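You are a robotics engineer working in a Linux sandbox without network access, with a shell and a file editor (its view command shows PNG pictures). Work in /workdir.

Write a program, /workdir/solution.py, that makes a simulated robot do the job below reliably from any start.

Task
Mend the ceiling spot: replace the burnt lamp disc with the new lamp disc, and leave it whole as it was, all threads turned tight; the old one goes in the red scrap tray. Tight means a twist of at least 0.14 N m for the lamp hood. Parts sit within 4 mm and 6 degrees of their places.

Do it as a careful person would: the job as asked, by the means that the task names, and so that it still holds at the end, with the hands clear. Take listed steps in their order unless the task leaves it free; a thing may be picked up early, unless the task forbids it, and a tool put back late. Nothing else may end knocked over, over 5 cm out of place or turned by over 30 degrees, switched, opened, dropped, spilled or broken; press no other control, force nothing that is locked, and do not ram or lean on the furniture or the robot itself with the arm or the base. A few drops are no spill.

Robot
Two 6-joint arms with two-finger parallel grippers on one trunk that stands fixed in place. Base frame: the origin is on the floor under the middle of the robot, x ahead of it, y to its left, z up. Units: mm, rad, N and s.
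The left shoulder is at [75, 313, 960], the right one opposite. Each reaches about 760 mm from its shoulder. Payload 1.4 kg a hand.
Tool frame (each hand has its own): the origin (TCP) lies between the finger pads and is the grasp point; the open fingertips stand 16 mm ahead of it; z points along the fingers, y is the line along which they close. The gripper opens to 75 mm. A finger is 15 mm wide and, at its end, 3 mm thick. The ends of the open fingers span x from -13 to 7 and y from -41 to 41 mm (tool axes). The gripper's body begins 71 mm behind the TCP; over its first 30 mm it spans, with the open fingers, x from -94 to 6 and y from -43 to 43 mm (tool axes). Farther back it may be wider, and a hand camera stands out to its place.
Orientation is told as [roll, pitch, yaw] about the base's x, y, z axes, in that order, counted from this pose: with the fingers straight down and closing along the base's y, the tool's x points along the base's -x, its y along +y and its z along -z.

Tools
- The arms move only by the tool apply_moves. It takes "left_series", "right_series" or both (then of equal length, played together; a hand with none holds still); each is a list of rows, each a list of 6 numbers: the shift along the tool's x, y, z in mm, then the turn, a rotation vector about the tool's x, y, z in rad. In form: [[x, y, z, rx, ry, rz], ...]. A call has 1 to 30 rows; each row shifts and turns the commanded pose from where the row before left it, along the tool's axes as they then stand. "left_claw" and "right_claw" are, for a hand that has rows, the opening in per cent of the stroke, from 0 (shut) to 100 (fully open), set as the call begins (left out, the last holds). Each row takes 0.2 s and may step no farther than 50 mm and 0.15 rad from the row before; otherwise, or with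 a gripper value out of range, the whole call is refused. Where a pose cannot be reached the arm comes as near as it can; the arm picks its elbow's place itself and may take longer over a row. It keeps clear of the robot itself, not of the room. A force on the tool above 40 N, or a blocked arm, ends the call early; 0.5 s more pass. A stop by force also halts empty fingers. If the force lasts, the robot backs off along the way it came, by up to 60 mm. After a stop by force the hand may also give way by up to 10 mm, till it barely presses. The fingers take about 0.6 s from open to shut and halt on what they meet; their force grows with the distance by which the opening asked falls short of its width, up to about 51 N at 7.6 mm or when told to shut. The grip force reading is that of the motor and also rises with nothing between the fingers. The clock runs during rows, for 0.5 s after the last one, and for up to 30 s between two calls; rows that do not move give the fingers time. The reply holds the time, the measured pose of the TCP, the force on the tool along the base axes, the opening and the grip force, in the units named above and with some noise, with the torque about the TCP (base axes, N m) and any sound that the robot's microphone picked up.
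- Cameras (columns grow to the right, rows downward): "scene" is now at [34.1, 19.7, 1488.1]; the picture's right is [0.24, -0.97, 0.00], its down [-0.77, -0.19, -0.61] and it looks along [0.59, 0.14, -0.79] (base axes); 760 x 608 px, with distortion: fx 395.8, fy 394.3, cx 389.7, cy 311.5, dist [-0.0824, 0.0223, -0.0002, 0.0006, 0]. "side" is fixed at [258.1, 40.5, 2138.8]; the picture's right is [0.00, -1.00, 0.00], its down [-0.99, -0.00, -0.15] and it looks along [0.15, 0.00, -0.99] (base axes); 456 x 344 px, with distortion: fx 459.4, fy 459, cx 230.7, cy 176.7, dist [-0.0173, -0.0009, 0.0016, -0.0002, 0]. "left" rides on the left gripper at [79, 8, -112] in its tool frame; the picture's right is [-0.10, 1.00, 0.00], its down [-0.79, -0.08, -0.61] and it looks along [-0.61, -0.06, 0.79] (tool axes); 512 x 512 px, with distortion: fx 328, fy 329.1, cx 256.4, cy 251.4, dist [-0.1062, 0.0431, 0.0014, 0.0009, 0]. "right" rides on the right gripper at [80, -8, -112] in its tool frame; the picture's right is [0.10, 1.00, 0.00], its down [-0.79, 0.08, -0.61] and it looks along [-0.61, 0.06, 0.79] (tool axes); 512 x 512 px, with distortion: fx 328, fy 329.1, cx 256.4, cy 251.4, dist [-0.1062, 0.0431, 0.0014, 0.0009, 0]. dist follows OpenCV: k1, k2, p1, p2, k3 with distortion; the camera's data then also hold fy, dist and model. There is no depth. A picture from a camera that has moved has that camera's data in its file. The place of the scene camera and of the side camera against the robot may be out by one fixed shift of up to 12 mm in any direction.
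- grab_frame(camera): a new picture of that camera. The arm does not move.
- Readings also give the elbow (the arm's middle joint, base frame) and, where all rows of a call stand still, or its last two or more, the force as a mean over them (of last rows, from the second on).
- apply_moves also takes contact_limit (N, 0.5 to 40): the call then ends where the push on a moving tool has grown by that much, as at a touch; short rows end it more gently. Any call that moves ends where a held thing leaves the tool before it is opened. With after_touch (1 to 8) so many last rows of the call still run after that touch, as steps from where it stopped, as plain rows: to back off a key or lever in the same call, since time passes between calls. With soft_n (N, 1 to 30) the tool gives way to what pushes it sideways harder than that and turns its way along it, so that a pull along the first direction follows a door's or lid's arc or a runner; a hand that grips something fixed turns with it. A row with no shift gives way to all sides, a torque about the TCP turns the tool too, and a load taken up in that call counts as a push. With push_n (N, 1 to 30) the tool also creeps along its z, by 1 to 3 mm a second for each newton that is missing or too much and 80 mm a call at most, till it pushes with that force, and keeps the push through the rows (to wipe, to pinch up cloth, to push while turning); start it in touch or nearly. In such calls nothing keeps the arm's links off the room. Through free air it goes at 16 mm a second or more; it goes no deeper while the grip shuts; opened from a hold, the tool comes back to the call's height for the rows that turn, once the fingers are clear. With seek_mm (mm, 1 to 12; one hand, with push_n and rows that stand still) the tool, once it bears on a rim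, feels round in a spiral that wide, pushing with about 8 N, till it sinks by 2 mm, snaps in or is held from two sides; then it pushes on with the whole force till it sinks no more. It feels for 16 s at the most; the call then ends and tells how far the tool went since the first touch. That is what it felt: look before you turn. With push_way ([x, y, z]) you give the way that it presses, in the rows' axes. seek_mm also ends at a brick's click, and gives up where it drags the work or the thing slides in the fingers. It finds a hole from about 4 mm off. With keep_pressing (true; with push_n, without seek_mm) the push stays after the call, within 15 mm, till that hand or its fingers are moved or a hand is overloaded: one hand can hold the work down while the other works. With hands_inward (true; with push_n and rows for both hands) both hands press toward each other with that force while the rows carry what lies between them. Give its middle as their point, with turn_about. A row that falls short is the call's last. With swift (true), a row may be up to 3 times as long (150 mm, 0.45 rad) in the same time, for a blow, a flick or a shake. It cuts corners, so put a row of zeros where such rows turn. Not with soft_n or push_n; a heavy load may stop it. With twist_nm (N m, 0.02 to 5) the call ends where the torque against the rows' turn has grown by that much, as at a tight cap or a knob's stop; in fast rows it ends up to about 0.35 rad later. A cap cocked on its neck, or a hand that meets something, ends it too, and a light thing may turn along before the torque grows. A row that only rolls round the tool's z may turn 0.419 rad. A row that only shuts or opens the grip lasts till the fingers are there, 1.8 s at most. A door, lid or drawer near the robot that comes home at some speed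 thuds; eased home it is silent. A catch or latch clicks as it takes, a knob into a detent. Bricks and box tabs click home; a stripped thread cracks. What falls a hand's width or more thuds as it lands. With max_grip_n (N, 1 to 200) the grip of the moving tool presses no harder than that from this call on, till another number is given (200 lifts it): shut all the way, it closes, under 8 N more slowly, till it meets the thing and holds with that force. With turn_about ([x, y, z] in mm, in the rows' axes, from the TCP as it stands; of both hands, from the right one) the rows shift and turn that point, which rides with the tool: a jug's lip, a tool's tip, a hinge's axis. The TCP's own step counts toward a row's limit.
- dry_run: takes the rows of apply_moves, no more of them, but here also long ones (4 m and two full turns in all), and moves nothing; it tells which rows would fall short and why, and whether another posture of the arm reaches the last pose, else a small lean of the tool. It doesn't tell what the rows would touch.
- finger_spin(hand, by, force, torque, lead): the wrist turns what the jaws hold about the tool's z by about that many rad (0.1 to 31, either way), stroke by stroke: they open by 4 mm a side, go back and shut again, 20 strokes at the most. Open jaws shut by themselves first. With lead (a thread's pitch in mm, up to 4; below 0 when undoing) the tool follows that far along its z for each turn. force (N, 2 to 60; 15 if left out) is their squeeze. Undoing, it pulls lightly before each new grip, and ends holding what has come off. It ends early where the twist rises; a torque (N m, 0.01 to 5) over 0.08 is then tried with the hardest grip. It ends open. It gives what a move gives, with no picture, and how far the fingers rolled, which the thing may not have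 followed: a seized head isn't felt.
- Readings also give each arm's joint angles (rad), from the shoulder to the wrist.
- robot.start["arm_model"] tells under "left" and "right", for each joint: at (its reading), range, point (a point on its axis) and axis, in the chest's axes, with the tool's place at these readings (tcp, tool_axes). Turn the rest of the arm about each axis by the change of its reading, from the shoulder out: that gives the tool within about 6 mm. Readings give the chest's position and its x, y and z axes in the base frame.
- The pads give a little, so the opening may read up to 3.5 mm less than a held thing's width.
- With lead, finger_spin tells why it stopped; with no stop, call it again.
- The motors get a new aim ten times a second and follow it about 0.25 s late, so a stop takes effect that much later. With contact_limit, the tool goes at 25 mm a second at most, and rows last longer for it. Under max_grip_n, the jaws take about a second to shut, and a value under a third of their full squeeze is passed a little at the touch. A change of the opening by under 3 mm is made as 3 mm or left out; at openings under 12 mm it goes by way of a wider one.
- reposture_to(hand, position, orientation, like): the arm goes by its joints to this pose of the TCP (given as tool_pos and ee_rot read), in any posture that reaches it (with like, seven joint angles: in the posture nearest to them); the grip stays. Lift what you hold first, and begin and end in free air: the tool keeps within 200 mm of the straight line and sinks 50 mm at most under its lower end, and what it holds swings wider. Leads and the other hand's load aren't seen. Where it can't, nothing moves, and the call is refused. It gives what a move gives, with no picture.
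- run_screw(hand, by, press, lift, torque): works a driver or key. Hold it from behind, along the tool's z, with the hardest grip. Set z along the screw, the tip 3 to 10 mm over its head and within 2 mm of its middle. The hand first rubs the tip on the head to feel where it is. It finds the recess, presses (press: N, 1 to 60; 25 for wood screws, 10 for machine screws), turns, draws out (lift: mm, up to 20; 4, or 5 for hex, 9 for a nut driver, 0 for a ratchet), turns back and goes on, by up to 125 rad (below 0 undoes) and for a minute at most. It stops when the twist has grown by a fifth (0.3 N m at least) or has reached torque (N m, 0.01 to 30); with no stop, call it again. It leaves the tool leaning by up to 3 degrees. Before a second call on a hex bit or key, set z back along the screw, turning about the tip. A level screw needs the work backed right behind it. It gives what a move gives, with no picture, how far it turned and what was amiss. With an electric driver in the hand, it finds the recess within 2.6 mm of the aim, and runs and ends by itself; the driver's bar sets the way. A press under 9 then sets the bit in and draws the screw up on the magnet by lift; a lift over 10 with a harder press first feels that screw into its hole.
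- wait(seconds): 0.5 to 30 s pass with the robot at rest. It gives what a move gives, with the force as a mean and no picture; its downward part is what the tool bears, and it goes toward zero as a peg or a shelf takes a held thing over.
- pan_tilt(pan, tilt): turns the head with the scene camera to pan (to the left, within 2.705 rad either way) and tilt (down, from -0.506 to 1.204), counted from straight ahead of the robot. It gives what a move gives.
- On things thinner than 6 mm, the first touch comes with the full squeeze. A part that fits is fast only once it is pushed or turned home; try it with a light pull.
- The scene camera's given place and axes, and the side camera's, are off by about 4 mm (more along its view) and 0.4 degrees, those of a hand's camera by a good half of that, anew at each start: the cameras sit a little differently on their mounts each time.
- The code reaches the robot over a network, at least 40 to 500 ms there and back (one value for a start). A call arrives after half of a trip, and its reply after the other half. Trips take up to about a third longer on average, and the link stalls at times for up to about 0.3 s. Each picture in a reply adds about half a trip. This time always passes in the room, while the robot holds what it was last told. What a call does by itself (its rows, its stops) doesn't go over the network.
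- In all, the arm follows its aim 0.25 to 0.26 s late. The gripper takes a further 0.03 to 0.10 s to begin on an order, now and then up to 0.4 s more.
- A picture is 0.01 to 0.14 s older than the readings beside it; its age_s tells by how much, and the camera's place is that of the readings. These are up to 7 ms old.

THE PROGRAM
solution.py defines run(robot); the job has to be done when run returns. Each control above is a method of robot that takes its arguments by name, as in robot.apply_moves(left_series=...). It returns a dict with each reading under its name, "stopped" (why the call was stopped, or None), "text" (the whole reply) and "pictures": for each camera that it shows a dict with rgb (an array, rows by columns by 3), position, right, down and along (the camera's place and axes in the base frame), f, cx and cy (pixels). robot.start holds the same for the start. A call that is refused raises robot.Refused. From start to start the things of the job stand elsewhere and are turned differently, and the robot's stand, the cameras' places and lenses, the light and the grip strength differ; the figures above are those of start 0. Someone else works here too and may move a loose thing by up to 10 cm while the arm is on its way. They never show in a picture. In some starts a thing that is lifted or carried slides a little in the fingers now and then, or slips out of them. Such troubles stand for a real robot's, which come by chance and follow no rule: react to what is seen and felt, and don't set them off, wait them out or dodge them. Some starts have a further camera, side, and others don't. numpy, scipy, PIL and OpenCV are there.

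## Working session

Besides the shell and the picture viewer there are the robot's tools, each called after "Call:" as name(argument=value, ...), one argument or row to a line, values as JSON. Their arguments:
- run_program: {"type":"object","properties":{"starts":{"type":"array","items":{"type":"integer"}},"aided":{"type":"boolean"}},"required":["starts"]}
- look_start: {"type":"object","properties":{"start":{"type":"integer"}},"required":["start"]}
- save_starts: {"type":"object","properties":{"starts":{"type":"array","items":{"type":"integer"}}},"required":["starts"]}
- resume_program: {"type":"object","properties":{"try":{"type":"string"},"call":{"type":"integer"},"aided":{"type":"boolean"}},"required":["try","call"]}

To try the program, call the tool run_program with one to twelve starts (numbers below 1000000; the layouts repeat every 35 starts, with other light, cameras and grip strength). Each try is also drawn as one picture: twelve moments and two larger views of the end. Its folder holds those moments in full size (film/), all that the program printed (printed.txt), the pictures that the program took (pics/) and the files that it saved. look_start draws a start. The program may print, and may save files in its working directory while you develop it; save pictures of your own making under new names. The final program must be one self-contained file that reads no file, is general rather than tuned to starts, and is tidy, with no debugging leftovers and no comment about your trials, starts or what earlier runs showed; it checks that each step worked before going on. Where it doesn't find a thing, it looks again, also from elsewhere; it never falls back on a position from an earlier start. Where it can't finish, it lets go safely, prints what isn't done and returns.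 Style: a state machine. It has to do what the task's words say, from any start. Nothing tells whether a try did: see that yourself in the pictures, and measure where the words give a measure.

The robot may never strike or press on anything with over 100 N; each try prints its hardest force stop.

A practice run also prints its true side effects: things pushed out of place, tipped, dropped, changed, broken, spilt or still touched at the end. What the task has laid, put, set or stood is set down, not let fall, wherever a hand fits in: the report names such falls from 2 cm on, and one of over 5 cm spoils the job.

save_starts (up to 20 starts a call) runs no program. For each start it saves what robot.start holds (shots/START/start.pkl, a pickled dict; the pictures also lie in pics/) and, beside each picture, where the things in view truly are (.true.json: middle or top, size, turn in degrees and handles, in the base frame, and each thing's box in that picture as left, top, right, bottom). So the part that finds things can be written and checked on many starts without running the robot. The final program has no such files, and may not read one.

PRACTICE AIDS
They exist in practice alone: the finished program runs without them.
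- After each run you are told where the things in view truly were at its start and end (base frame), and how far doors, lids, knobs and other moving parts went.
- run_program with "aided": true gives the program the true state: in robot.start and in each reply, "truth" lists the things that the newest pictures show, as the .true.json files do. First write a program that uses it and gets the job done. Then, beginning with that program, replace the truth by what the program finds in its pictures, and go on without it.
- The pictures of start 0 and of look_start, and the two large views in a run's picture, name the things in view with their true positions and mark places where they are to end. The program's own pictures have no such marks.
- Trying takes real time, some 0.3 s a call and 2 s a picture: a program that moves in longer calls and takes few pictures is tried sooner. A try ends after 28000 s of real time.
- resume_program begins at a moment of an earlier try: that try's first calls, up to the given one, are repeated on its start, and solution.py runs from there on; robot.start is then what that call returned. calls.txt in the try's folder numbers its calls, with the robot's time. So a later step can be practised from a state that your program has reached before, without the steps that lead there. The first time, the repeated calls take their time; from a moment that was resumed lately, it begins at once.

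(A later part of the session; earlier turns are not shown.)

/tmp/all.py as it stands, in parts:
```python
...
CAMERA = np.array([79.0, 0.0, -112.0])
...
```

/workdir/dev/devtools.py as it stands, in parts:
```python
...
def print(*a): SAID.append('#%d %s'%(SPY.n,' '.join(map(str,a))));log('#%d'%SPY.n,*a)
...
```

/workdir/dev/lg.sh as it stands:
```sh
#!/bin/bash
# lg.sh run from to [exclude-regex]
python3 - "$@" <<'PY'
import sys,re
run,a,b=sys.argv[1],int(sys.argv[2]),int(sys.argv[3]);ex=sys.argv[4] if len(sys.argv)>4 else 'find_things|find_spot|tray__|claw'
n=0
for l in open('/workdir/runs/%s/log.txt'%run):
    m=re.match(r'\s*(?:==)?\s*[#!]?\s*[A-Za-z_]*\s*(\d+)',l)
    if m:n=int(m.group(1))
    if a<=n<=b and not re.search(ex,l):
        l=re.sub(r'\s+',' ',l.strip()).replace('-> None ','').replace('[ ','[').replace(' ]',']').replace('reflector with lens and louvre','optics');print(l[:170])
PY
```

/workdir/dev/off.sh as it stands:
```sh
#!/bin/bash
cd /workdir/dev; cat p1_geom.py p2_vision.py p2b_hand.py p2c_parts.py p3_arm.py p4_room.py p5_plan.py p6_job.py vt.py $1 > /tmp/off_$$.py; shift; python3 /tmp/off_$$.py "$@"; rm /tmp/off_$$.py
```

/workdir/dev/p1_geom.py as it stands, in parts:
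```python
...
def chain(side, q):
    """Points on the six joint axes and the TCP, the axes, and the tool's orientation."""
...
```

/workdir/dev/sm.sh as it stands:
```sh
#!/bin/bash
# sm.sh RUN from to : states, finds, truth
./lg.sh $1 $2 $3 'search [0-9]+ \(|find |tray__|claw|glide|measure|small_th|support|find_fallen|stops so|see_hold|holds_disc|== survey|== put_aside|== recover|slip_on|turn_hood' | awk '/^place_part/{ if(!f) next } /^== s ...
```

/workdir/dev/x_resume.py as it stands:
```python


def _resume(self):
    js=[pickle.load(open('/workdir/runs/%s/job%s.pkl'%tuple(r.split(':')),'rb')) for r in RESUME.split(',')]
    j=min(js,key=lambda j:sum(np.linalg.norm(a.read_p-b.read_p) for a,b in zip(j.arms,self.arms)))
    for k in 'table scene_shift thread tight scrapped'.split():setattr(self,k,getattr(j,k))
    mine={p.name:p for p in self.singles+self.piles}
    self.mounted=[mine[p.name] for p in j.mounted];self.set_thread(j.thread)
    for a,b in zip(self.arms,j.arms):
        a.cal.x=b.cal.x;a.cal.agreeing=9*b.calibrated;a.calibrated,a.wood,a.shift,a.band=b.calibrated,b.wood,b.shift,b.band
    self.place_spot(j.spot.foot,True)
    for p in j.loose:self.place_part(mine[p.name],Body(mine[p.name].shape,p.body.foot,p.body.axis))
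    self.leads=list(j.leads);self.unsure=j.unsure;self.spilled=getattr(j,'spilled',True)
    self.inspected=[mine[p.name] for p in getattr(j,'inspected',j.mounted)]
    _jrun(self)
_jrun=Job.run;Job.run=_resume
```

Call:
run_program(
  starts=[92,93,94,95,96,97,98,99,100,101,102,103],
  aided=true,
)

```text
start 92: the program ran to its end; ended at 711 s after 346 calls; force stops 0; side effects: none; picture: runs/048_start92/film.png
truly, at the start (base frame, mm): spot lamp base middle [322.0, 141.0, 769.0], turned -63.0 degrees; new lamp disc middle [459.0, 182.0, 749.0], turned -154.0 degrees; frosted lens middle [322.0, 141.0, 830.0], turned -63.0 degrees; louvre middle [322.0, 141.0, 841.0], turned -63.0 degrees; lamp hood middle [322.0, 141.0, 817.0], turned -63.0 degrees; red scrap tray top [509.0, -42.0, 744.0], turned -45.0 degrees; scrap tray middle [509.0, -42.0, 751.0], turned -45.0 degrees; leaflet middle [590.0, 363.0, 873.0], turned -36.0 degrees
truly, at the end (base frame, mm): spot lamp base middle [322.0, 139.0, 769.0], turned -64.0 degrees; new lamp disc middle [322.0, 138.0, 801.0], turned 175.0 degrees; frosted lens middle [323.0, 139.0, 830.0], turned -33.0 degrees; louvre middle [323.0, 139.0, 841.0], turned -32.0 degrees; lamp hood middle [322.0, 139.0, 817.0], turned 82.0 degrees; burnt lamp disc middle [510.0, -42.0, 753.0], turned -79.0 degrees; red scrap tray top [509.0, -42.0, 744.0], turned -45.0 degrees; leaflet middle [590.0, 363.0, 873.0], turned -36.0 degrees; vent cap middle [-21.0, 530.0, 748.0], turned -45.0 degrees; scrap tray middle [509.0, -42.0, 751.0], turned -45.0 degrees
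#98 DROP hood in set_down foot [317. 224. 194.]
#346 Done: the new disc is in, the hood is tight and the burnt disc lies in the tray.
#346 end clock 710 pics 114 cpu 48

start 93: the program ran to its end; ended at 1237 s after 546 calls; force stops 0; side effects: spot burnt was dropped, not set down; picture: runs/048_start93/film.png
truly, at the start (base frame, mm): spot lamp base middle [514.0, 35.0, 769.0], turned -66.0 degrees; new lamp disc middle [342.0, -45.0, 749.0], turned 97.0 degrees; frosted lens middle [514.0, 35.0, 830.0], turned -66.0 degrees; louvre middle [514.0, 35.0, 841.0], turned -66.0 degrees; lamp hood middle [514.0, 35.0, 817.0], turned -66.0 degrees; red scrap tray top [545.0, -148.0, 744.0], turned -45.0 degrees; scrap tray middle [545.0, -148.0, 751.0], turned -45.0 degrees; leaflet middle [596.0, 291.0, 873.0], turned -46.0 degrees
truly, at the end (base frame, mm): spot lamp base middle [516.0, 36.0, 769.0], turned -66.0 degrees; new lamp disc middle [516.0, 36.0, 801.0], turned -61.0 degrees; frosted lens middle [516.0, 37.0, 830.0], turned -77.0 degrees; louvre middle [516.0, 37.0, 841.0], turned -75.0 degrees; lamp hood middle [516.0, 36.0, 817.0], turned -68.0 degrees; burnt lamp disc middle [535.0, -130.0, 753.0], turned 9.0 degrees; red scrap tray top [545.0, -149.0, 744.0], turned -45.0 degrees; press top middle [162.0, 530.0, 750.0], turned -45.0 degrees; leaflet middle [600.0, 289.0, 873.0], turned -46.0 degrees; pump body middle [-13.0, 550.0, 769.0], turned -45.0 degrees; scrap tray middle [545.0, -149.0, 751.0], turned -45.0 degrees; leaflet middle [183.0, 749.0, 873.0], turned -45.0 degrees
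#98 DROP hood in set_down foot [490.  63. 167.]
#185 survey: no clear path for the left arm
#188 survey: no clear path for the left arm
#270 DROP burnt in lay_in_tray foot [525.   7. 154.]
#297 DROP new d in mount foot [334. -38.  76.]
#546 Done: the new disc is in, the hood is tight and the burnt disc lies in the tray.
#546 end clock 1236 pics 180 cpu 164

start 94: the program ran to its end; ended at 1270 s after 330 calls; force stops 0; side effects: none; picture: runs/048_start94/film.png
truly, at the start (base frame, mm): spot lamp base middle [460.0, 140.0, 769.0], turned -58.0 degrees; new lamp disc middle [323.0, 23.0, 749.0], turned -21.0 degrees; frosted lens middle [460.0, 140.0, 830.0], turned -58.0 degrees; louvre middle [460.0, 140.0, 841.0], turned -58.0 degrees; lamp hood middle [460.0, 140.0, 817.0], turned -58.0 degrees; red scrap tray top [545.0, -148.0, 744.0], turned -45.0 degrees; leaflet middle [604.0, 303.0, 873.0], turned -43.0 degrees; scrap tray middle [545.0, -148.0, 751.0], turned -45.0 degrees
truly, at the end (base frame, mm): 
#98 DROP hood in set_down foot [469. 126. 193.]
#198 DROP new d in set_down foot [315.  96.  26.]
#300 stand_up: the fingers have not closed on the lens with louvre
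#311 stand_up: no arm can carry the new disc
#313 stand_up: no arm can carry the new disc
... 1 more
#330 stand_up: no arm can carry the new disc
#330 Not done: the burnt disc is not in the tray; the new disc is not in place; the reflector is not in place;
#330 end clock 1270 pics 125 cpu 766

start 95: the program ran to its end; ended at 1139 s after 455 calls; force stops 0; side effects: none; picture: runs/048_start95/film.png
truly, at the start (base frame, mm): spot lamp base middle [514.0, 61.0, 769.0], turned 24.0 degrees; new lamp disc middle [408.0, 142.0, 749.0], turned 54.0 degrees; frosted lens middle [514.0, 61.0, 830.0], turned 24.0 degrees; louvre middle [514.0, 61.0, 841.0], turned 24.0 degrees; lamp hood middle [514.0, 61.0, 817.0], turned 24.0 degrees; red scrap tray top [686.0, -78.0, 744.0], turned -45.0 degrees; spout middle [240.0, 450.0, 754.0], turned -5.0 degrees; riser pipe middle [251.0, 541.0, 770.0], turned -45.0 degrees; scrap tray middle [686.0, -78.0, 751.0], turned -45.0 degrees
truly, at the end (base frame, mm): spot lamp base middle [512.0, 60.0, 769.0], turned 24.0 degrees; new lamp disc middle [512.0, 59.0, 801.0], turned 36.0 degrees; frosted lens middle [512.0, 60.0, 830.0], turned 0.0 degrees; louvre middle [512.0, 60.0, 841.0], turned 0.0 degrees; lamp hood middle [512.0, 60.0, 817.0], turned -84.0 degrees; burnt lamp disc middle [685.0, -76.0, 753.0], turned 20.0 degrees; red scrap tray top [686.0, -78.0, 744.0], turned -45.0 degrees; spout middle [240.0, 450.0, 754.0], turned -5.0 degrees; riser pipe middle [251.0, 541.0, 770.0], turned -45.0 degrees; press top middle [304.0, 601.0, 750.0], turned -45.0 degrees; pump body middle [128.0, 621.0, 769.0], turned -45.0 degrees
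#100 DROP hood in set_down foot [491. 129. 191.]
#238 DROP new d in mount foot [395. 138.  82.]
#301 DROP refle+lens+louvr in mount foot [500. 181.  58.]
#455 Done: the new disc is in, the hood is tight and the burnt disc lies in the tray.
#455 end clock 1138 pics 152 cpu 142

start 96: the program ran to its end; ended at 838 s after 300 calls; force stops 0; side effects: spot louvre on the floor; picture: runs/048_start96/film.png
truly, at the start (base frame, mm): spot lamp base middle [394.0, 99.0, 769.0], turned -9.0 degrees; new lamp disc middle [382.0, 267.0, 749.0], turned -122.0 degrees; frosted lens middle [394.0, 99.0, 830.0], turned -9.0 degrees; louvre middle [394.0, 99.0, 841.0], turned -9.0 degrees; lamp hood middle [394.0, 99.0, 817.0], turned -9.0 degrees; red scrap tray top [509.0, -113.0, 744.0], turned -45.0 degrees; scrap tray middle [509.0, -113.0, 751.0], turned -45.0 degrees; leaflet middle [604.0, 312.0, 873.0], turned -53.0 degrees
truly, at the end (base frame, mm): spot lamp base middle [395.0, 97.0, 769.0], turned -7.0 degrees; new lamp disc middle [382.0, 267.0, 749.0], turned -122.0 degrees; reflector middle [410.0, 198.0, 752.0], turned 89.0 degrees; frosted lens middle [294.0, 142.0, 748.0], turned 27.0 degrees; louvre middle [-578.0, 888.0, 8.0], turned 166.0 degrees; lamp hood middle [363.0, -29.0, 776.0], turned 88.0 degrees; burnt lamp disc middle [395.0, 96.0, 801.0], turned -7.0 degrees; red scrap tray top [509.0, -113.0, 744.0], turned -45.0 degrees; riser pipe middle [74.0, 506.0, 770.0], turned -45.0 degrees; press top middle [127.0, 566.0, 750.0], turned -45.0 degrees; scrap tray middle [509.0, -113.0, 751.0], turned -45.0 degrees; pump body middle [-48.0, 586.0, 769.0], turned -45.0 degrees; leaflet middle [604.0, 312.0, 873.0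], turned -53.0 degrees; leaflet middle [148.0, 784.0, 873.0], turned -45.0 degrees
#119 DROP refle+lens+louvr in set_down foot [380. 120. 150.]
#225 DROP refle in set_down foot [427. 197.  29.]
#292 stand_up: no arm can carry the louvre
#294 stand_up: no arm can carry the louvre
#296 stand_up: no arm can carry the louvre
... 1 more
#300 stand_up: no arm can carry the louvre
#300 Not done: the burnt disc is not in the tray; the new disc is not in place; the reflector is not in place;
#300 end clock 838 pics 116 cpu 264

start 97: the program ran to its end; ended at 1091 s after 365 calls; force stops 0; side effects: spot hood on the floor; picture: runs/048_start97/film.png
truly, at the start (base frame, mm): spot lamp base middle [350.0, 130.0, 769.0], turned 0.0 degrees; new lamp disc middle [274.0, 330.0, 749.0], turned -103.0 degrees; frosted lens middle [350.0, 130.0, 830.0], turned 0.0 degrees; louvre middle [350.0, 130.0, 841.0], turned 0.0 degrees; lamp hood middle [350.0, 130.0, 817.0], turned 0.0 degrees; red scrap tray top [419.0, 260.0, 744.0], turned 124.0 degrees; scrap tray middle [419.0, 260.0, 751.0], turned 124.0 degrees; leaflet middle [581.0, 388.0, 873.0], turned -44.0 degrees; spout middle [64.0, 556.0, 754.0], turned -5.0 degrees
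truly, at the end (base frame, mm): spot lamp base middle [352.0, 130.0, 769.0], turned 1.0 degrees; new lamp disc middle [252.0, 241.0, 749.0], turned -99.0 degrees; reflector middle [353.0, 130.0, 816.0], turned 0.0 degrees; frosted lens middle [353.0, 130.0, 830.0], turned 0.0 degrees; louvre middle [354.0, 129.0, 841.0], turned 1.0 degrees; lamp hood middle [803.0, -37.0, 29.0], turned -136.0 degrees; burnt lamp disc middle [352.0, 130.0, 801.0], turned 1.0 degrees; red scrap tray top [419.0, 260.0, 744.0], turned 124.0 degrees; scrap tray middle [419.0, 260.0, 751.0], turned 124.0 degrees; leaflet middle [581.0, 388.0, 873.0], turned -44.0 degrees; vent cap middle [-21.0, 601.0, 748.0], turned -45.0 degrees
#98 DROP hood in set_down foot [319. 144. 185.]
#144 ['the right forearm leant on something, up to 28 N']
#146 ['the right forearm leant on something, up to 23 N']
#200 search: the new disc is not where it was
#276 search: the new disc is not where it was
#361 search: the new disc is not where it was
#365 Not done: the burnt disc is not in the tray; the new disc is not in place; the hood is not in place; the 
#365 end clock 1091 pics 143 cpu 374

start 98: the program ran to its end; ended at 577 s after 307 calls; force stops 0; side effects: none; picture: runs/048_start98/film.png
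truly, at the start (base frame, mm): spot lamp base middle [462.0, 197.0, 769.0], turned -24.0 degrees; new lamp disc middle [351.0, 269.0, 749.0], turned -58.0 degrees; louvre middle [462.0, 197.0, 841.0], turned -24.0 degrees; lamp hood middle [462.0, 197.0, 817.0], turned -24.0 degrees; red scrap tray top [544.0, -7.0, 744.0], turned -45.0 degrees; scrap tray middle [544.0, -7.0, 751.0], turned -45.0 degrees; leaflet middle [577.0, 429.0, 873.0], turned -30.0 degrees; spout middle [99.0, 521.0, 754.0], turned -5.0 degrees
truly, at the end (base frame, mm): spot lamp base middle [463.0, 198.0, 769.0], turned -26.0 degrees; new lamp disc middle [463.0, 199.0, 801.0], turned -69.0 degrees; louvre middle [463.0, 199.0, 841.0], turned -27.0 degrees; lamp hood middle [463.0, 198.0, 817.0], turned 84.0 degrees; burnt lamp disc middle [549.0, -4.0, 753.0], turned -29.0 degrees; red scrap tray top [544.0, -7.0, 744.0], turned -45.0 degrees; spout middle [99.0, 521.0, 754.0], turned -5.0 degrees; leaflet middle [577.0, 429.0, 873.0], turned -30.0 degrees; vent cap middle [14.0, 566.0, 748.0], turned -45.0 degrees; press top middle [162.0, 672.0, 750.0], turned -45.0 degrees
#307 Done: the new disc is in, the hood is tight and the burnt disc lies in the tray.
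#307 end clock 577 pics 96 cpu 24

start 99: the program ran to its end; ended at 805 s after 428 calls; force stops 0; side effects: none; picture: runs/048_start99/film.png
truly, at the start (base frame, mm): spot lamp base middle [422.0, 262.0, 769.0], turned -23.0 degrees; new lamp disc middle [302.0, 155.0, 749.0], turned 151.0 degrees; louvre middle [422.0, 262.0, 841.0], turned -23.0 degrees; lamp hood middle [422.0, 262.0, 817.0], turned -23.0 degrees; red scrap tray top [509.0, 28.0, 744.0], turned -45.0 degrees; scrap tray middle [509.0, 28.0, 751.0], turned -45.0 degrees; leaflet middle [574.0, 424.0, 873.0], turned -39.0 degrees; spout middle [64.0, 556.0, 754.0], turned -5.0 degrees
truly, at the end (base frame, mm): spot lamp base middle [417.0, 262.0, 769.0], turned -21.0 degrees; new lamp disc middle [417.0, 262.0, 801.0], turned 153.0 degrees; louvre middle [417.0, 262.0, 841.0], turned 37.0 degrees; lamp hood middle [417.0, 262.0, 817.0], turned 98.0 degrees; burnt lamp disc middle [514.0, 31.0, 753.0], turned -10.0 degrees; red scrap tray top [509.0, 28.0, 744.0], turned -45.0 degrees; spout middle [64.0, 556.0, 754.0], turned -5.0 degrees; leaflet middle [574.0, 424.0, 873.0], turned -39.0 degrees; press top middle [127.0, 707.0, 750.0], turned -45.0 degrees; vent cap middle [-21.0, 601.0, 748.0], turned -45.0 degrees
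#98 DROP hood in set_down foot [421. 257. 177.]
#188 DROP new d in mount foot [296. 144.  90.]
#250 DROP refle+lens+louvr in mount foot [412. 181. 149.]
#428 Done: the new disc is in, the hood is tight and the burnt disc lies in the tray.
#428 end clock 804 pics 140 cpu 119

start 100: the program ran to its end; ended at 783 s after 451 calls; force stops 0; side effects: none; picture: runs/048_start100/film.png
truly, at the start (base frame, mm): spot lamp base middle [517.0, -108.0, 769.0], turned -81.0 degrees; new lamp disc middle [291.0, 271.0, 749.0], turned -130.0 degrees; frosted lens middle [517.0, -108.0, 830.0], turned -81.0 degrees; louvre middle [517.0, -108.0, 841.0], turned -81.0 degrees; lamp hood middle [517.0, -108.0, 817.0], turned -81.0 degrees; red scrap tray top [376.0, 67.0, 744.0], turned 56.0 degrees; scrap tray middle [376.0, 67.0, 751.0], turned 56.0 degrees; leaflet middle [594.0, 238.0, 873.0], turned -35.0 degrees
truly, at the end (base frame, mm): spot lamp base middle [518.0, -105.0, 769.0], turned -83.0 degrees; new lamp disc middle [518.0, -105.0, 801.0], turned 179.0 degrees; frosted lens middle [520.0, -104.0, 830.0], turned -91.0 degrees; louvre middle [519.0, -104.0, 841.0], turned -91.0 degrees; lamp hood middle [518.0, -105.0, 817.0], turned 5.0 degrees; burnt lamp disc middle [383.0, 63.0, 753.0], turned -57.0 degrees; red scrap tray top [376.0, 67.0, 744.0], turned 56.0 degrees; press top middle [162.0, 530.0, 750.0], turned -45.0 degrees; pump body middle [-13.0, 550.0, 769.0], turned -45.0 degrees; leaflet middle [183.0, 749.0, 873.0], turned -45.0 degrees; leaflet middle [594.0, 238.0, 873.0], turned -35.0 degrees; scrap tray middle [376.0, 67.0, 751.0], turned 56.0 degrees
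#119 DROP refle+lens+louvr in set_down foot [ 520. -106.  138.]
#183 DROP burnt in lay_in_tray foot [466. -43. 131.]
#241 DROP new d in mount foot [292. 265.  58.]
#451 Done: the new disc is in, the hood is tight and the burnt disc lies in the tray.
#451 end clock 783 pics 150 cpu 63

start 101: the program ran to its end; ended at 698 s after 391 calls; force stops 0; side effects: none; picture: runs/048_start101/film.png
truly, at the start (base frame, mm): spot lamp base middle [485.0, 146.0, 769.0], turned -88.0 degrees; new lamp disc middle [337.0, 193.0, 749.0], turned -60.0 degrees; frosted lens middle [485.0, 146.0, 830.0], turned -88.0 degrees; louvre middle [485.0, 146.0, 841.0], turned -88.0 degrees; lamp hood middle [485.0, 146.0, 817.0], turned -88.0 degrees; red scrap tray top [544.0, -7.0, 744.0], turned -45.0 degrees; scrap tray middle [544.0, -7.0, 751.0], turned -45.0 degrees; leaflet middle [631.0, 390.0, 873.0], turned -28.0 degrees
truly, at the end (base frame, mm): spot lamp base middle [488.0, 145.0, 769.0], turned -89.0 degrees; new lamp disc middle [488.0, 145.0, 801.0], turned -84.0 degrees; frosted lens middle [488.0, 146.0, 830.0], turned -89.0 degrees; louvre middle [488.0, 145.0, 841.0], turned -88.0 degrees; lamp hood middle [488.0, 145.0, 817.0], turned 11.0 degrees; burnt lamp disc middle [547.0, -5.0, 753.0], turned -64.0 degrees; red scrap tray top [544.0, -7.0, 744.0], turned -45.0 degrees; press top middle [162.0, 672.0, 750.0], turned -45.0 degrees; vent cap middle [14.0, 566.0, 748.0], turned -45.0 degrees; leaflet middle [631.0, 390.0, 873.0], turned -28.0 degrees
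#158 DROP new d in mount foot [347. 188.  60.]
#259 DROP hood in mount foot [442. 265. 125.]
#391 Done: the new disc is in, the hood is tight and the burnt disc lies in the tray.
#391 end clock 698 pics 128 cpu 57

start 102: the program ran to its end; ended at 584 s after 293 calls; force stops 0; side effects: spot burnt was dropped, not set down; picture: runs/048_start102/film.png
truly, at the start (base frame, mm): spot lamp base middle [535.0, 166.0, 769.0], turned -43.0 degrees; new lamp disc middle [465.0, 329.0, 749.0], turned 133.0 degrees; frosted lens middle [535.0, 166.0, 830.0], turned -43.0 degrees; louvre middle [535.0, 166.0, 841.0], turned -43.0 degrees; lamp hood middle [535.0, 166.0, 817.0], turned -43.0 degrees; red scrap tray top [374.0, 161.0, 744.0], turned 47.0 degrees; scrap tray middle [374.0, 161.0, 751.0], turned 47.0 degrees; leaflet middle [622.0, 412.0, 873.0], turned -46.0 degrees; spout middle [134.0, 485.0, 754.0], turned -5.0 degrees; riser pipe middle [145.0, 576.0, 770.0], turned -45.0 degrees
truly, at the end (base frame, mm): spot lamp base middle [535.0, 168.0, 769.0], turned -42.0 degrees; new lamp disc middle [465.0, 329.0, 749.0], turned 133.0 degrees; reflector middle [503.0, 94.0, 752.0], turned -64.0 degrees; frosted lens middle [504.0, 94.0, 766.0], turned -62.0 degrees; louvre middle [504.0, 94.0, 777.0], turned -62.0 degrees; lamp hood middle [524.0, -48.0, 776.0], turned 162.0 degrees; burnt lamp disc middle [625.0, 233.0, 749.0], turned -100.0 degrees; red scrap tray top [374.0, 161.0, 744.0], turned 47.0 degrees; spout middle [134.0, 485.0, 754.0], turned -5.0 degrees; riser pipe middle [145.0, 576.0, 770.0], turned -45.0 degrees; vent cap middle [49.0, 530.0, 748.0], turned -45.0 degrees; scrap tray middle [374.0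, 161.0, 751.0], turned 47.0 degrees; press top middle [198.0, 636.0, 750.0], turned -45.0 degrees; leaflet middle [622.0, 413.0, 873.0], turned -46.0 degrees; pump body middle [22.0, 657.0, 769.0], turned -45.0 degrees
#98 DROP hood in set_down foot [511. 109. 189.]
#182 take_off: the fingers do not settle round the pile
#212 DROP refle+lens+louvr in set_down foot [495. 100. 149.]
#254 DROP burnt in lay_in_tray foot [533. 174. 148.]
#292 scrap: a pose is out of the left arm's reach
... 5 more
#292 Trouble while letting go: a pose is out of the left arm's reach
#293 Not done: the burnt disc is not in the tray; the new disc is not in place; the reflector is not in place;
#293 end clock 584 pics 97 cpu 90

start 103: the program ran to its end; ended at 828 s after 430 calls; force stops 0; side effects: none; picture: runs/048_start103/film.png
truly, at the start (base frame, mm): spot lamp base middle [379.0, 48.0, 769.0], turned -18.0 degrees; new lamp disc middle [317.0, 148.0, 749.0], turned -134.0 degrees; frosted lens middle [379.0, 48.0, 830.0], turned -18.0 degrees; louvre middle [379.0, 48.0, 841.0], turned -18.0 degrees; lamp hood middle [379.0, 48.0, 817.0], turned -18.0 degrees; red scrap tray top [474.0, -78.0, 744.0], turned -45.0 degrees; leaflet middle [519.0, 254.0, 873.0], turned -53.0 degrees; scrap tray middle [474.0, -78.0, 751.0], turned -45.0 degrees
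truly, at the end (base frame, mm): spot lamp base middle [378.0, 48.0, 769.0], turned -24.0 degrees; new lamp disc middle [379.0, 48.0, 801.0], turned -150.0 degrees; frosted lens middle [379.0, 48.0, 830.0], turned -63.0 degrees; louvre middle [379.0, 48.0, 841.0], turned -61.0 degrees; lamp hood middle [378.0, 48.0, 817.0], turned 89.0 degrees; burnt lamp disc middle [475.0, -80.0, 753.0], turned -56.0 degrees; red scrap tray top [474.0, -78.0, 744.0], turned -45.0 degrees; leaflet middle [519.0, 254.0, 873.0], turned -53.0 degrees; riser pipe middle [39.0, 541.0, 770.0], turned -45.0 degrees; scrap tray middle [474.0, -78.0, 751.0], turned -45.0 degrees
#98 DROP hood in set_down foot [367.  43. 175.]
#186 DROP burnt in lay_in_tray foot [363.  47. 125.]
#276 DROP refle+lens+louvr in mount foot [254.  50. 100.]
#430 Done: the new disc is in, the hood is tight and the burnt disc lies in the tray.
#430 end clock 828 pics 140 cpu 94
```

```bash
cd /workdir/dev; echo 102; ./sm.sh 048_start102 160 183 170 | head -8; ./lg.sh 048_start102 163 182 'find |claw|search' | cut -c1-120 | head -24;  ./lg.sh 048_start102 254 293 'search [0-9]+ \(|find |tray__|claw|measure|support|== |holds_d' | cut -c1-160 | tail -22
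```

```text
102
#182 Trouble in take_off: the fingers do not settle round the reflector with lens with louvre
glide 164 approach z76.1 miss r-7.5 t0.1 z-4.4
glide 167 approach z78.1 miss r3.7 t-0.5 z7.7
glide 169 approach z74.3 miss r-5.2 t-0.4 z-10.7
glide 172 approach z78.9 miss r0.5 t0.1 z5.3
glide 174 approach z76.6 miss r-2.9 t0.6 z-5.6
glide 177 approach z79.1 miss r0.2 t0.8 z4.2
glide 179 approach z76.3 miss r-8.1 t0.7 z-8.9
glide 182 approach z80.0 miss r4.4 t0.8 z9.2
#182 Trouble in take_off: the fingers do not settle round the reflector with lens with louvre
== recover 182 t=372
place_part 278 (burnt B[617.6 239.3 762.5] ax[0. 0.] q0.00 e0) -> None
find_fallen 278 -> True
find_fallen 278 -> False
carry 279 (burnt table[618. 239. 746.] tray[368. 166. 750.]) -> (1.16 left 0.40 0.49 0.40 -0.61 tray[368. 166. 750.])
place_part 281 (burnt B[617. 242.1 752.] ax[-0. 0.] q0.59 e36) -> None
place_part 283 (burnt B[618.7 240.5 751.] ax[-0. -0.1] q0.53 e27) -> None
glide 284 approach z14.6 miss r-1.4 t-0.0 z-2.5
place_part 285 (burnt B[617.4 240.6 751.6] ax[-0.1 -0.1] q0.54 e28) -> None
glide 287 approach z15.2 miss r-4.7 t-0.2 z-9.3
place_part 288 (burnt B[621.1 241.1 749.9] ax[-0.1 0.] q0.51 e23) -> None
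glide 290 approach z17.5 miss r-2.2 t2.0 z-5.2
place_part 291 (burnt B[621.6 239.2 750.5] ax[0.1 -0.] q0.46 e12) -> None
glide 292 TROUBLE a pose is out of the left arm's reach
#292 Trouble in scrap: a pose is out of the left arm's reach
#292 Trouble in recover: a pose is out of the left arm's reach
#292 Trouble in recover: a pose is out of the left arm's reach
#292 Trouble in recover: a pose is out of the left arm's reach
#292 Trouble in recover: a pose is out of the left arm's reach
#292 Trouble in recover: a pose is out of the left arm's reach
#292 Trouble while letting go: a pose is out of the left arm's reach
#293 Not done: the burnt disc is not in the tray; the new disc is not in place; the reflector is not in place; the lens is not in place; the louvre is not in pl
#293 end clock 584 pics 97 cpu 90
```

```bash
cd /workdir/dev; echo 94; ./sm.sh 048_start94 96 330 220 | head -40; echo 97; ./sm.sh 048_start97 96 205 200 | head -24
```

```text
94
T 96 hood 460 141 828 y47 t0
#98 DROP hood in set_down foot [469. 126. 193.]
#100 Trouble in take_off: the left arm was stopped: the held thing left the tool
T 105 base 463 141 769 y-57 t0 | reflector 434 106 773 y-48 t99 | lens 417 89 767 y-48 t91 | louvre 408 82 767 y-48 t91 | hood 406 81 769 y-56 t91 | burnt disc 46
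== inspect 109
== search 118
calibrate 179 (right B[467.3 130.7 742.8] ax[0. 0.] q0.00 e0 8 3) [-2. 9. -13. 36. 19. -26. 0. 1. -1. -1. 10. 0.] [2.51 0.79 -2.13] [461.02 134.96 739.8] band [5. 22. 15.
carry 187 (new d table[326. 14. 743.] None) -> (0.27 left 0.26 -0.82 0.26 -0.61 table[316. 120. 743.])
P 190 (new d B[326. 12.2 746.] ax[-0.1 0.2] q0.65 e47) 
P 192 (new d B[325.2 11.7 746.1] ax[-0.1 0.2] q0.62 e47) 
P 194 (new d B[325.2 11.4 745.7] ax[-0.1 0.1] q0.66 e59) 
T 196 new disc 324 24 749 y-21 t0
P 196 (new d B[326.8 11.8 744.7] ax[-0.1 0.1] q0.56 e30) 
#198 DROP new d in set_down foot [315. 96. 26.]
#200 Trouble in search: the left arm was stopped: the held thing left the tool
T 206 new disc 319 108 749 y-11 t0
== inspect 210
== search 219
P 223 (hood B[437.9 92.1 777.1] ax[-76.4 -63.8] q0.86 e10) LIES
P 223 (lens+louvr B[322.6 98. 771.7] ax[0.1 0.] q0.63 e37) INV
P 252 (new d B[170.1 -126.5 765.6] ax[86.7 49.9] q0.74 e45) LIES
P 261 (refle B[644.9 157.6 769.4] ax[-66.9 -70.8] q0.73 e47) LIES
== stand_up 262
righting 262 (hood) -> (1.02 right 0.90 0.70 -0.67 -0.56 table[352. -36. 743.])
T 270 reflector 435 105 773 y-48 t99 | lens 418 88 767 y-48 t91 | louvre 409 81 767 y-49 t91 | hood 408 80 769 y-56 t91
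== search 285
P 289 (hood B[361.9 -36.7 743.7] ax[0.5 0.] q0.86 e34) 
== stand_up 290
righting 290 (lens+louvr) -> (1.13 left 0.90 -1.06 -0.77 0.24 table[280. 192. 751.])
#300 Trouble in stand_up: the fingers have not closed on the lens with louvre
== inspect 306
== stand_up 311
righting 311 (new d) -> (inf None 0 0 0 0 None)
#311 Trouble in stand_up: no arm can carry the new disc
== stand_up 313
righting 313 (new d) -> (inf None 0 0 0 0 None)
#313 Trouble in stand_up: no arm can carry the new disc
== search 319
P 327 (refle B[427.1 71.9 738.6] ax[0.1 0.2] q0.76 e53) 
== stand_up 328
97
T 96 hood 352 131 831 y111 t1
#98 DROP hood in set_down foot [319. 144. 185.]
! 100 apply_moves ['heard: thud']
#100 Trouble in take_off: the left arm was stopped: the held thing left the tool
! 101 apply_moves ['heard: thud']
T 105 reflector 353 130 816 y0 t0 | lens 353 130 830 y0 t0 | louvre 354 129 841 y1 t0 | hood 803 -37 29 y-136 t90 | burnt disc 352 130 801 y1 t0
== inspect 109
== search 118
calibrate 141 (right B[345.1 128.1 742.4] ax[0. 0.] q0.00 e0 8 3) [6. 8. 1. 55. 20. -2. 0. 1. 0. 3. 7. 0.] [3.75 0.29 -3.56] [337.37 130.93 739.22] band [5. 24. 15. 15. 1
! 144 apply_moves ['the right forearm leant on something, up to 28 N']
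! 146 apply_moves ['the right forearm leant on something, up to 23 N']
T 172 carton 870 247 805 y-55 t0
carry 197 (new d table[266. 328. 742.] None) -> (0.64 left 0.10 0.94 0.10 0.52 table[292. 432. 742.])
T 200 new disc 252 241 749 y-99 t0
#200 Trouble in search: the new disc is not where it was
```

```bash
cd /workdir/dev; ./sm.sh 048_start97 205 365 200 | head -16; cat > t53.py <<'E'
S=pickle.load(open('/workdir/runs/%s/sends.pkl'%sys.argv[1],'rb'))
for s in S:
    if int(sys.argv[2])<=s['n']<=int(sys.argv[3]):
        pts,_,R=chain(s['side'],s['m1']);print(s['n'],s['side'],s['by'][2:],'q',s['m1'],'elbow',pts[2].round(),'wrist',pts[3].round(),'tcp',pts[-1].round(),'cam',(pts[-1]+R@CAMERA).round(),bool(s['stop']))
E
./off.sh t53.py 048_start97 140 147; echo; ./sm.sh 048_start93 160 200 170;  ./off.sh t53.py 048_start93 178 192; echo; ./sm.sh 048_start96 119 300 170 | grep -v "^P.*\(new d\|hood\)" | head -30
```

```text
== inspect 210
== search 219
P 231 (new d B[224.4 104.4 765.2] ax[71.5 69.7] q0.72 e49) LIES
righting 272 (new d) -> (4.00 left 0.57 -2.37 -0.70 1.18 table[268. 408. 742.])
#276 Trouble in search: the new disc is not where it was
== inspect 286
== search 295
P 307 (new d B[227. 101.3 766.4] ax[71.4 69.9] q0.71 e46) LIES
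righting 357 (new d) -> (4.59 left 0.57 -2.37 -0.70 1.18 table[268. 408. 742.])
#361 Trouble in search: the new disc is not where it was
== give_up 361
#365 Not done: the burnt disc is not in the tray; the new disc is not in place; the hood is not in place; the hood is not tightened
#365 end clock 1091 pics 143 cpu 374
140 right ['move', 'travel'] q [ 0.91  0.87  1.03  1.12 -0.1  -0.97] elbow [ 197. -125. 1130.] wrist [ 351.   73. 1107.] tcp [370.  65. 863.] cam [394. -27. 962.] False
142 right ['move', 'travel'] q [0.18 1.06 0.8  1.02 0.03 0.25] elbow [ 307. -256. 1089.] wrist [ 555. -212. 1075.] tcp [ 572. -203.  831.] cam [ 468. -198.  920.] False
144 right ['move', 'travel'] q [ 0.1   1.04  0.7   1.28 -0.17 -0.76] elbow [ 307. -275. 1093.] wrist [ 557. -249. 1110.] tcp [ 553. -253.  865.] cam [ 492. -331.  959.] False
146 right ['move', 'park'] q [-0.02 -0.22  1.91  1.24 -0.02  0.01] elbow [  24. -299. 1218.] wrist [ 274. -305. 1246.] tcp [ 278. -302. 1002.] cam [ 179. -301. 1096.] False
147 left ['move', 'travel'] q [-0.33 -0.31  2.54  0.74  0.13  0.71] elbow [   3.  319. 1211.] wrist [ 221.  246. 1109.] tcp [231. 249. 864.] cam [180. 336. 956.] False

== search 163
P 167 (hood B[309.6 305.3 777.1] ax[-83.4 55.2] q0.82 e75) LIES
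== stand_up 168
righting 168 (hood) -> (3.70 left 0.24 -0.58 -1.03 -1.66 table[316. 204. 746.])
T 176 hood 288 315 768 y55 t90
#185 Trouble in survey: no clear path for the left arm
#188 Trouble in survey: no clear path for the left arm
T 193 hood 327 181 776 y-62 t0
== inspect 197
178 left ['move', 'rise'] q [ 0.15 -0.19  2.46  0.64  0.23  0.71] elbow [  30.  296. 1219.] wrist [ 254.  329. 1107.] tcp [278. 322. 864.] cam [187. 385. 944.] False
179 left ['move', 'travel'] q [-0.84  0.95  1.65  1.32 -0.61  0.49] elbow [ 217.  125. 1113.] wrist [336.  -7. 934.] tcp [308. 192. 819.] cam [303. 148. 949.] False
180 left ['glide', 'g'] q [-0.84  0.97  1.64  1.29 -0.61  0.49] elbow [ 219.  123. 1109.] wrist [336.  -7. 927.] tcp [309. 191. 811.] cam [303. 148. 941.] False
181 left ['glide', 'g'] q [-0.83  0.99  1.63  1.27 -0.61  0.49] elbow [ 222.  122. 1104.] wrist [339.  -6. 920.] tcp [311. 191. 803.] cam [304. 148. 933.] False
182 left ['glide', 'g'] q [-0.83  1.02  1.64  1.24 -0.61  0.49] elbow [ 225.  119. 1098.] wrist [338.  -4. 910.] tcp [310. 193. 792.] cam [303. 150. 922.] False
183 left ['glide', 'g'] q [-0.83  1.02  1.64  1.24 -0.61  0.49] elbow [ 226.  119. 1097.] wrist [337.  -4. 907.] tcp [309. 194. 790.] cam [303. 151. 920.] False
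184 left ['g', 'let_go'] q [-0.83  1.02  1.64  1.24 -0.61  0.49] elbow [ 226.  119. 1097.] wrist [338.  -4. 907.] tcp [309. 194. 790.] cam [303. 151. 920.] False
185 left ['move', 'rise'] q [-0.83  0.88  1.67  1.37 -0.61  0.49] elbow [ 211.  135. 1127.] wrist [337.  -3. 957.] tcp [307. 196. 843.] cam [302. 152. 973.] False
186 left ['recover', 'g'] q [-0.83  0.88  1.67  1.37 -0.61  0.49] elbow [ 211.  135. 1127.] wrist [337.  -2. 957.] tcp [307. 197. 844.] cam [302. 152. 973.] False
187 left ['g', 'recover'] q [-0.83  0.88  1.67  1.37 -0.61  0.49] elbow [ 211.  135. 1127.] wrist [337.  -2. 957.] tcp [307. 197. 844.] cam [302. 152. 973.] False
188 left ['move', 'rise'] q [-0.83  0.83  1.67  1.42 -0.61  0.49] elbow [ 206.  141. 1137.] wrist [336.  -2. 976.] tcp [306. 197. 862.] cam [302. 152. 992.] False
189 left ['recover', 'g'] q [-0.83  0.83  1.67  1.42 -0.61  0.49] elbow [ 206.  141. 1137.] wrist [336.  -2. 976.] tcp [306. 198. 862.] cam [302. 152. 992.] False
190 left ['g', 'recover'] q [-0.83  0.83  1.67  1.42 -0.61  0.49] elbow [ 206.  141. 1137.] wrist [336.  -2. 976.] tcp [306. 198. 862.] cam [302. 152. 992.] False
191 left ['move', 'park'] q [ 0.45 -0.17  1.89  1.28  0.07 -0.01] elbow [  37.  289. 1220.] wrist [ 263.  398. 1244.] tcp [ 262.  384. 1000.] cam [ 173.  349. 1099.] False

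#119 DROP refle+lens+louvr in set_down foot [380. 120. 150.]
! 120 apply_moves ['heard: thud']
! 121 apply_moves ['heard: thud']
#121 Trouble in take_off: the left arm was stopped: the held thing left the tool
! 122 apply_moves ['heard: thud']
T 126 reflector 381 171 752 y56 t0 | lens 294 142 748 y27 t0 | louvre -578 888 8 y166 t0 | burnt disc 395 96 801 y-7 t0
== inspect 126
== search 131
P 135 (refle B[400.7 165.3 740.8] ax[0. -0.] q0.97 e56) 
P 135 (lens B[313.7 140.7 741.4] ax[-0.1 0.] q0.83 e36) 
T 157 carton 870 106 805 y-55 t0
calibrate 206 (right B[414. 90.9 740.4] ax[0. 0.] q0.00 e0 8 3) [-15. 11. -9. -16. -1. 10. 0. 1. 0. 2. 17. 0.] [-0.72 -2.06 -4.78] [404.42 95.53 737.83] band [5. 24. 13. 
carry 214 (refle table[401. 165. 740.] None) -> (0.60 left 0.26 -1.18 0.26 -0.24 table[508. 192. 740.])
P 217 (refle B[400.3 167.5 740.9] ax[0.1 -0.1] q0.83 e89) 
P 219 (refle B[400. 166.7 740.8] ax[0.1 -0.] q0.81 e99) 
P 221 (refle B[399.6 167.1 740.6] ax[0.3 0.] q0.84 e109) 
P 223 (refle B[399.4 167. 740.5] ax[0.2 -0.] q0.80 e79) 
#225 DROP refle in set_down foot [427. 197. 29.]
#227 Trouble in search: the left arm was stopped: the held thing left the tool
T 233 reflector 410 198 752 y89 t0
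P 233 (lens B[313.2 137.8 740.3] ax[-0. -0.] q0.87 e27) 
== inspect 233
== search 238
P 242 (refle B[428.9 196. 740.6] ax[-0. 0.1] q0.90 e74) 
P 291 (louvr B[168.8 -136.8 765.6] ax[88.2 47.1] q0.79 e69) LIES
== stand_up 292
righting 292 (louvr) -> (inf None 0 0 0 0 None)
#292 Trouble in stand_up: no arm can carry the louvre
== stand_up 294
righting 294 (louvr) -> (inf None 0 0 0 0 None)
```

```bash
cd /workdir/dev; ls; wc -l p*.py; cat build.sh; cat rs.sh; cat ed.py; ls /workdir
```

```text
a1.py
a2.py
a3.py
a4.py
build.sh
devtools.py
e1.py
e10.py
e11.py
e12.py
e13.py
e14.py
e15.py
e16.py
e17.py
e2.py
e3.py
e4.py
e5.py
e6.py
e7.py
e8.py
e9.py
ed.py
fits.pkl
lg.sh
lib0.py
mont.py
off.sh
old
p1_geom.py
p2_vision.py
p2b_hand.py
p2c_parts.py
p3_arm.py
p4_room.py
p5_plan.py
p6_job.py
post.pkl
rs.sh
sm.sh
t1.py
t2.py
t20.py
t21.py
t22.py
t23.py
t24.py
t25.py
t26.py
t27.py
t28.py
t29.py
t3.py
t30.py
t31.py
t32.py
t33.py
t34.py
t35.py
t36.py
t37.py
t38.py
t39.py
t4.py
t40.py
t41.py
t42.py
t43.py
t44.py
t45.py
t46.py
t47.py
t48.py
t49.py
t5.py
t50.py
t51.py
t52.py
t53.py
t54.py
t55.py
t56.py
t57.py
t6.py
t7.py
t8.py
vis0.py
vt.py
x_drop.py
x_early.py
x_probe.py
x_resume.py
x_single.py
   121 p1_geom.py
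   333 p2_vision.py
    61 p2b_hand.py
    74 p2c_parts.py
   297 p3_arm.py
   130 p4_room.py
   207 p5_plan.py
   802 p6_job.py
  2025 total
#!/bin/bash
# build.sh [final]
cd /workdir/dev; P="p1_geom.py p2_vision.py p2b_hand.py p2c_parts.py p3_arm.py p4_room.py p5_plan.py p6_job.py"
if [ "$1" = final ]; then cat $P > ../solution.py; else cat $P devtools.py $1 > ../solution.py; fi; python3 -m py_compile ../solution.py
#!/bin/bash
# rs.sh RUN:N[,RUN:N...] [extra]
cd /workdir/dev; ./build.sh "x_resume.py $2"; echo "RESUME='$1';MOST_TROUBLES=${MT:-9}" >> ../solution.py
def sub(f,a,b):
    f='/workdir/dev/'+f;s=open(f).read();assert s.count(a)==1,(f,s.count(a),a);open(f,'w').write(s.replace(a,b))
__pycache__
dev
kin_probe.py
pics
runs
shots
solution.py
start0
summ.py
summ.txt
summ2.py
```

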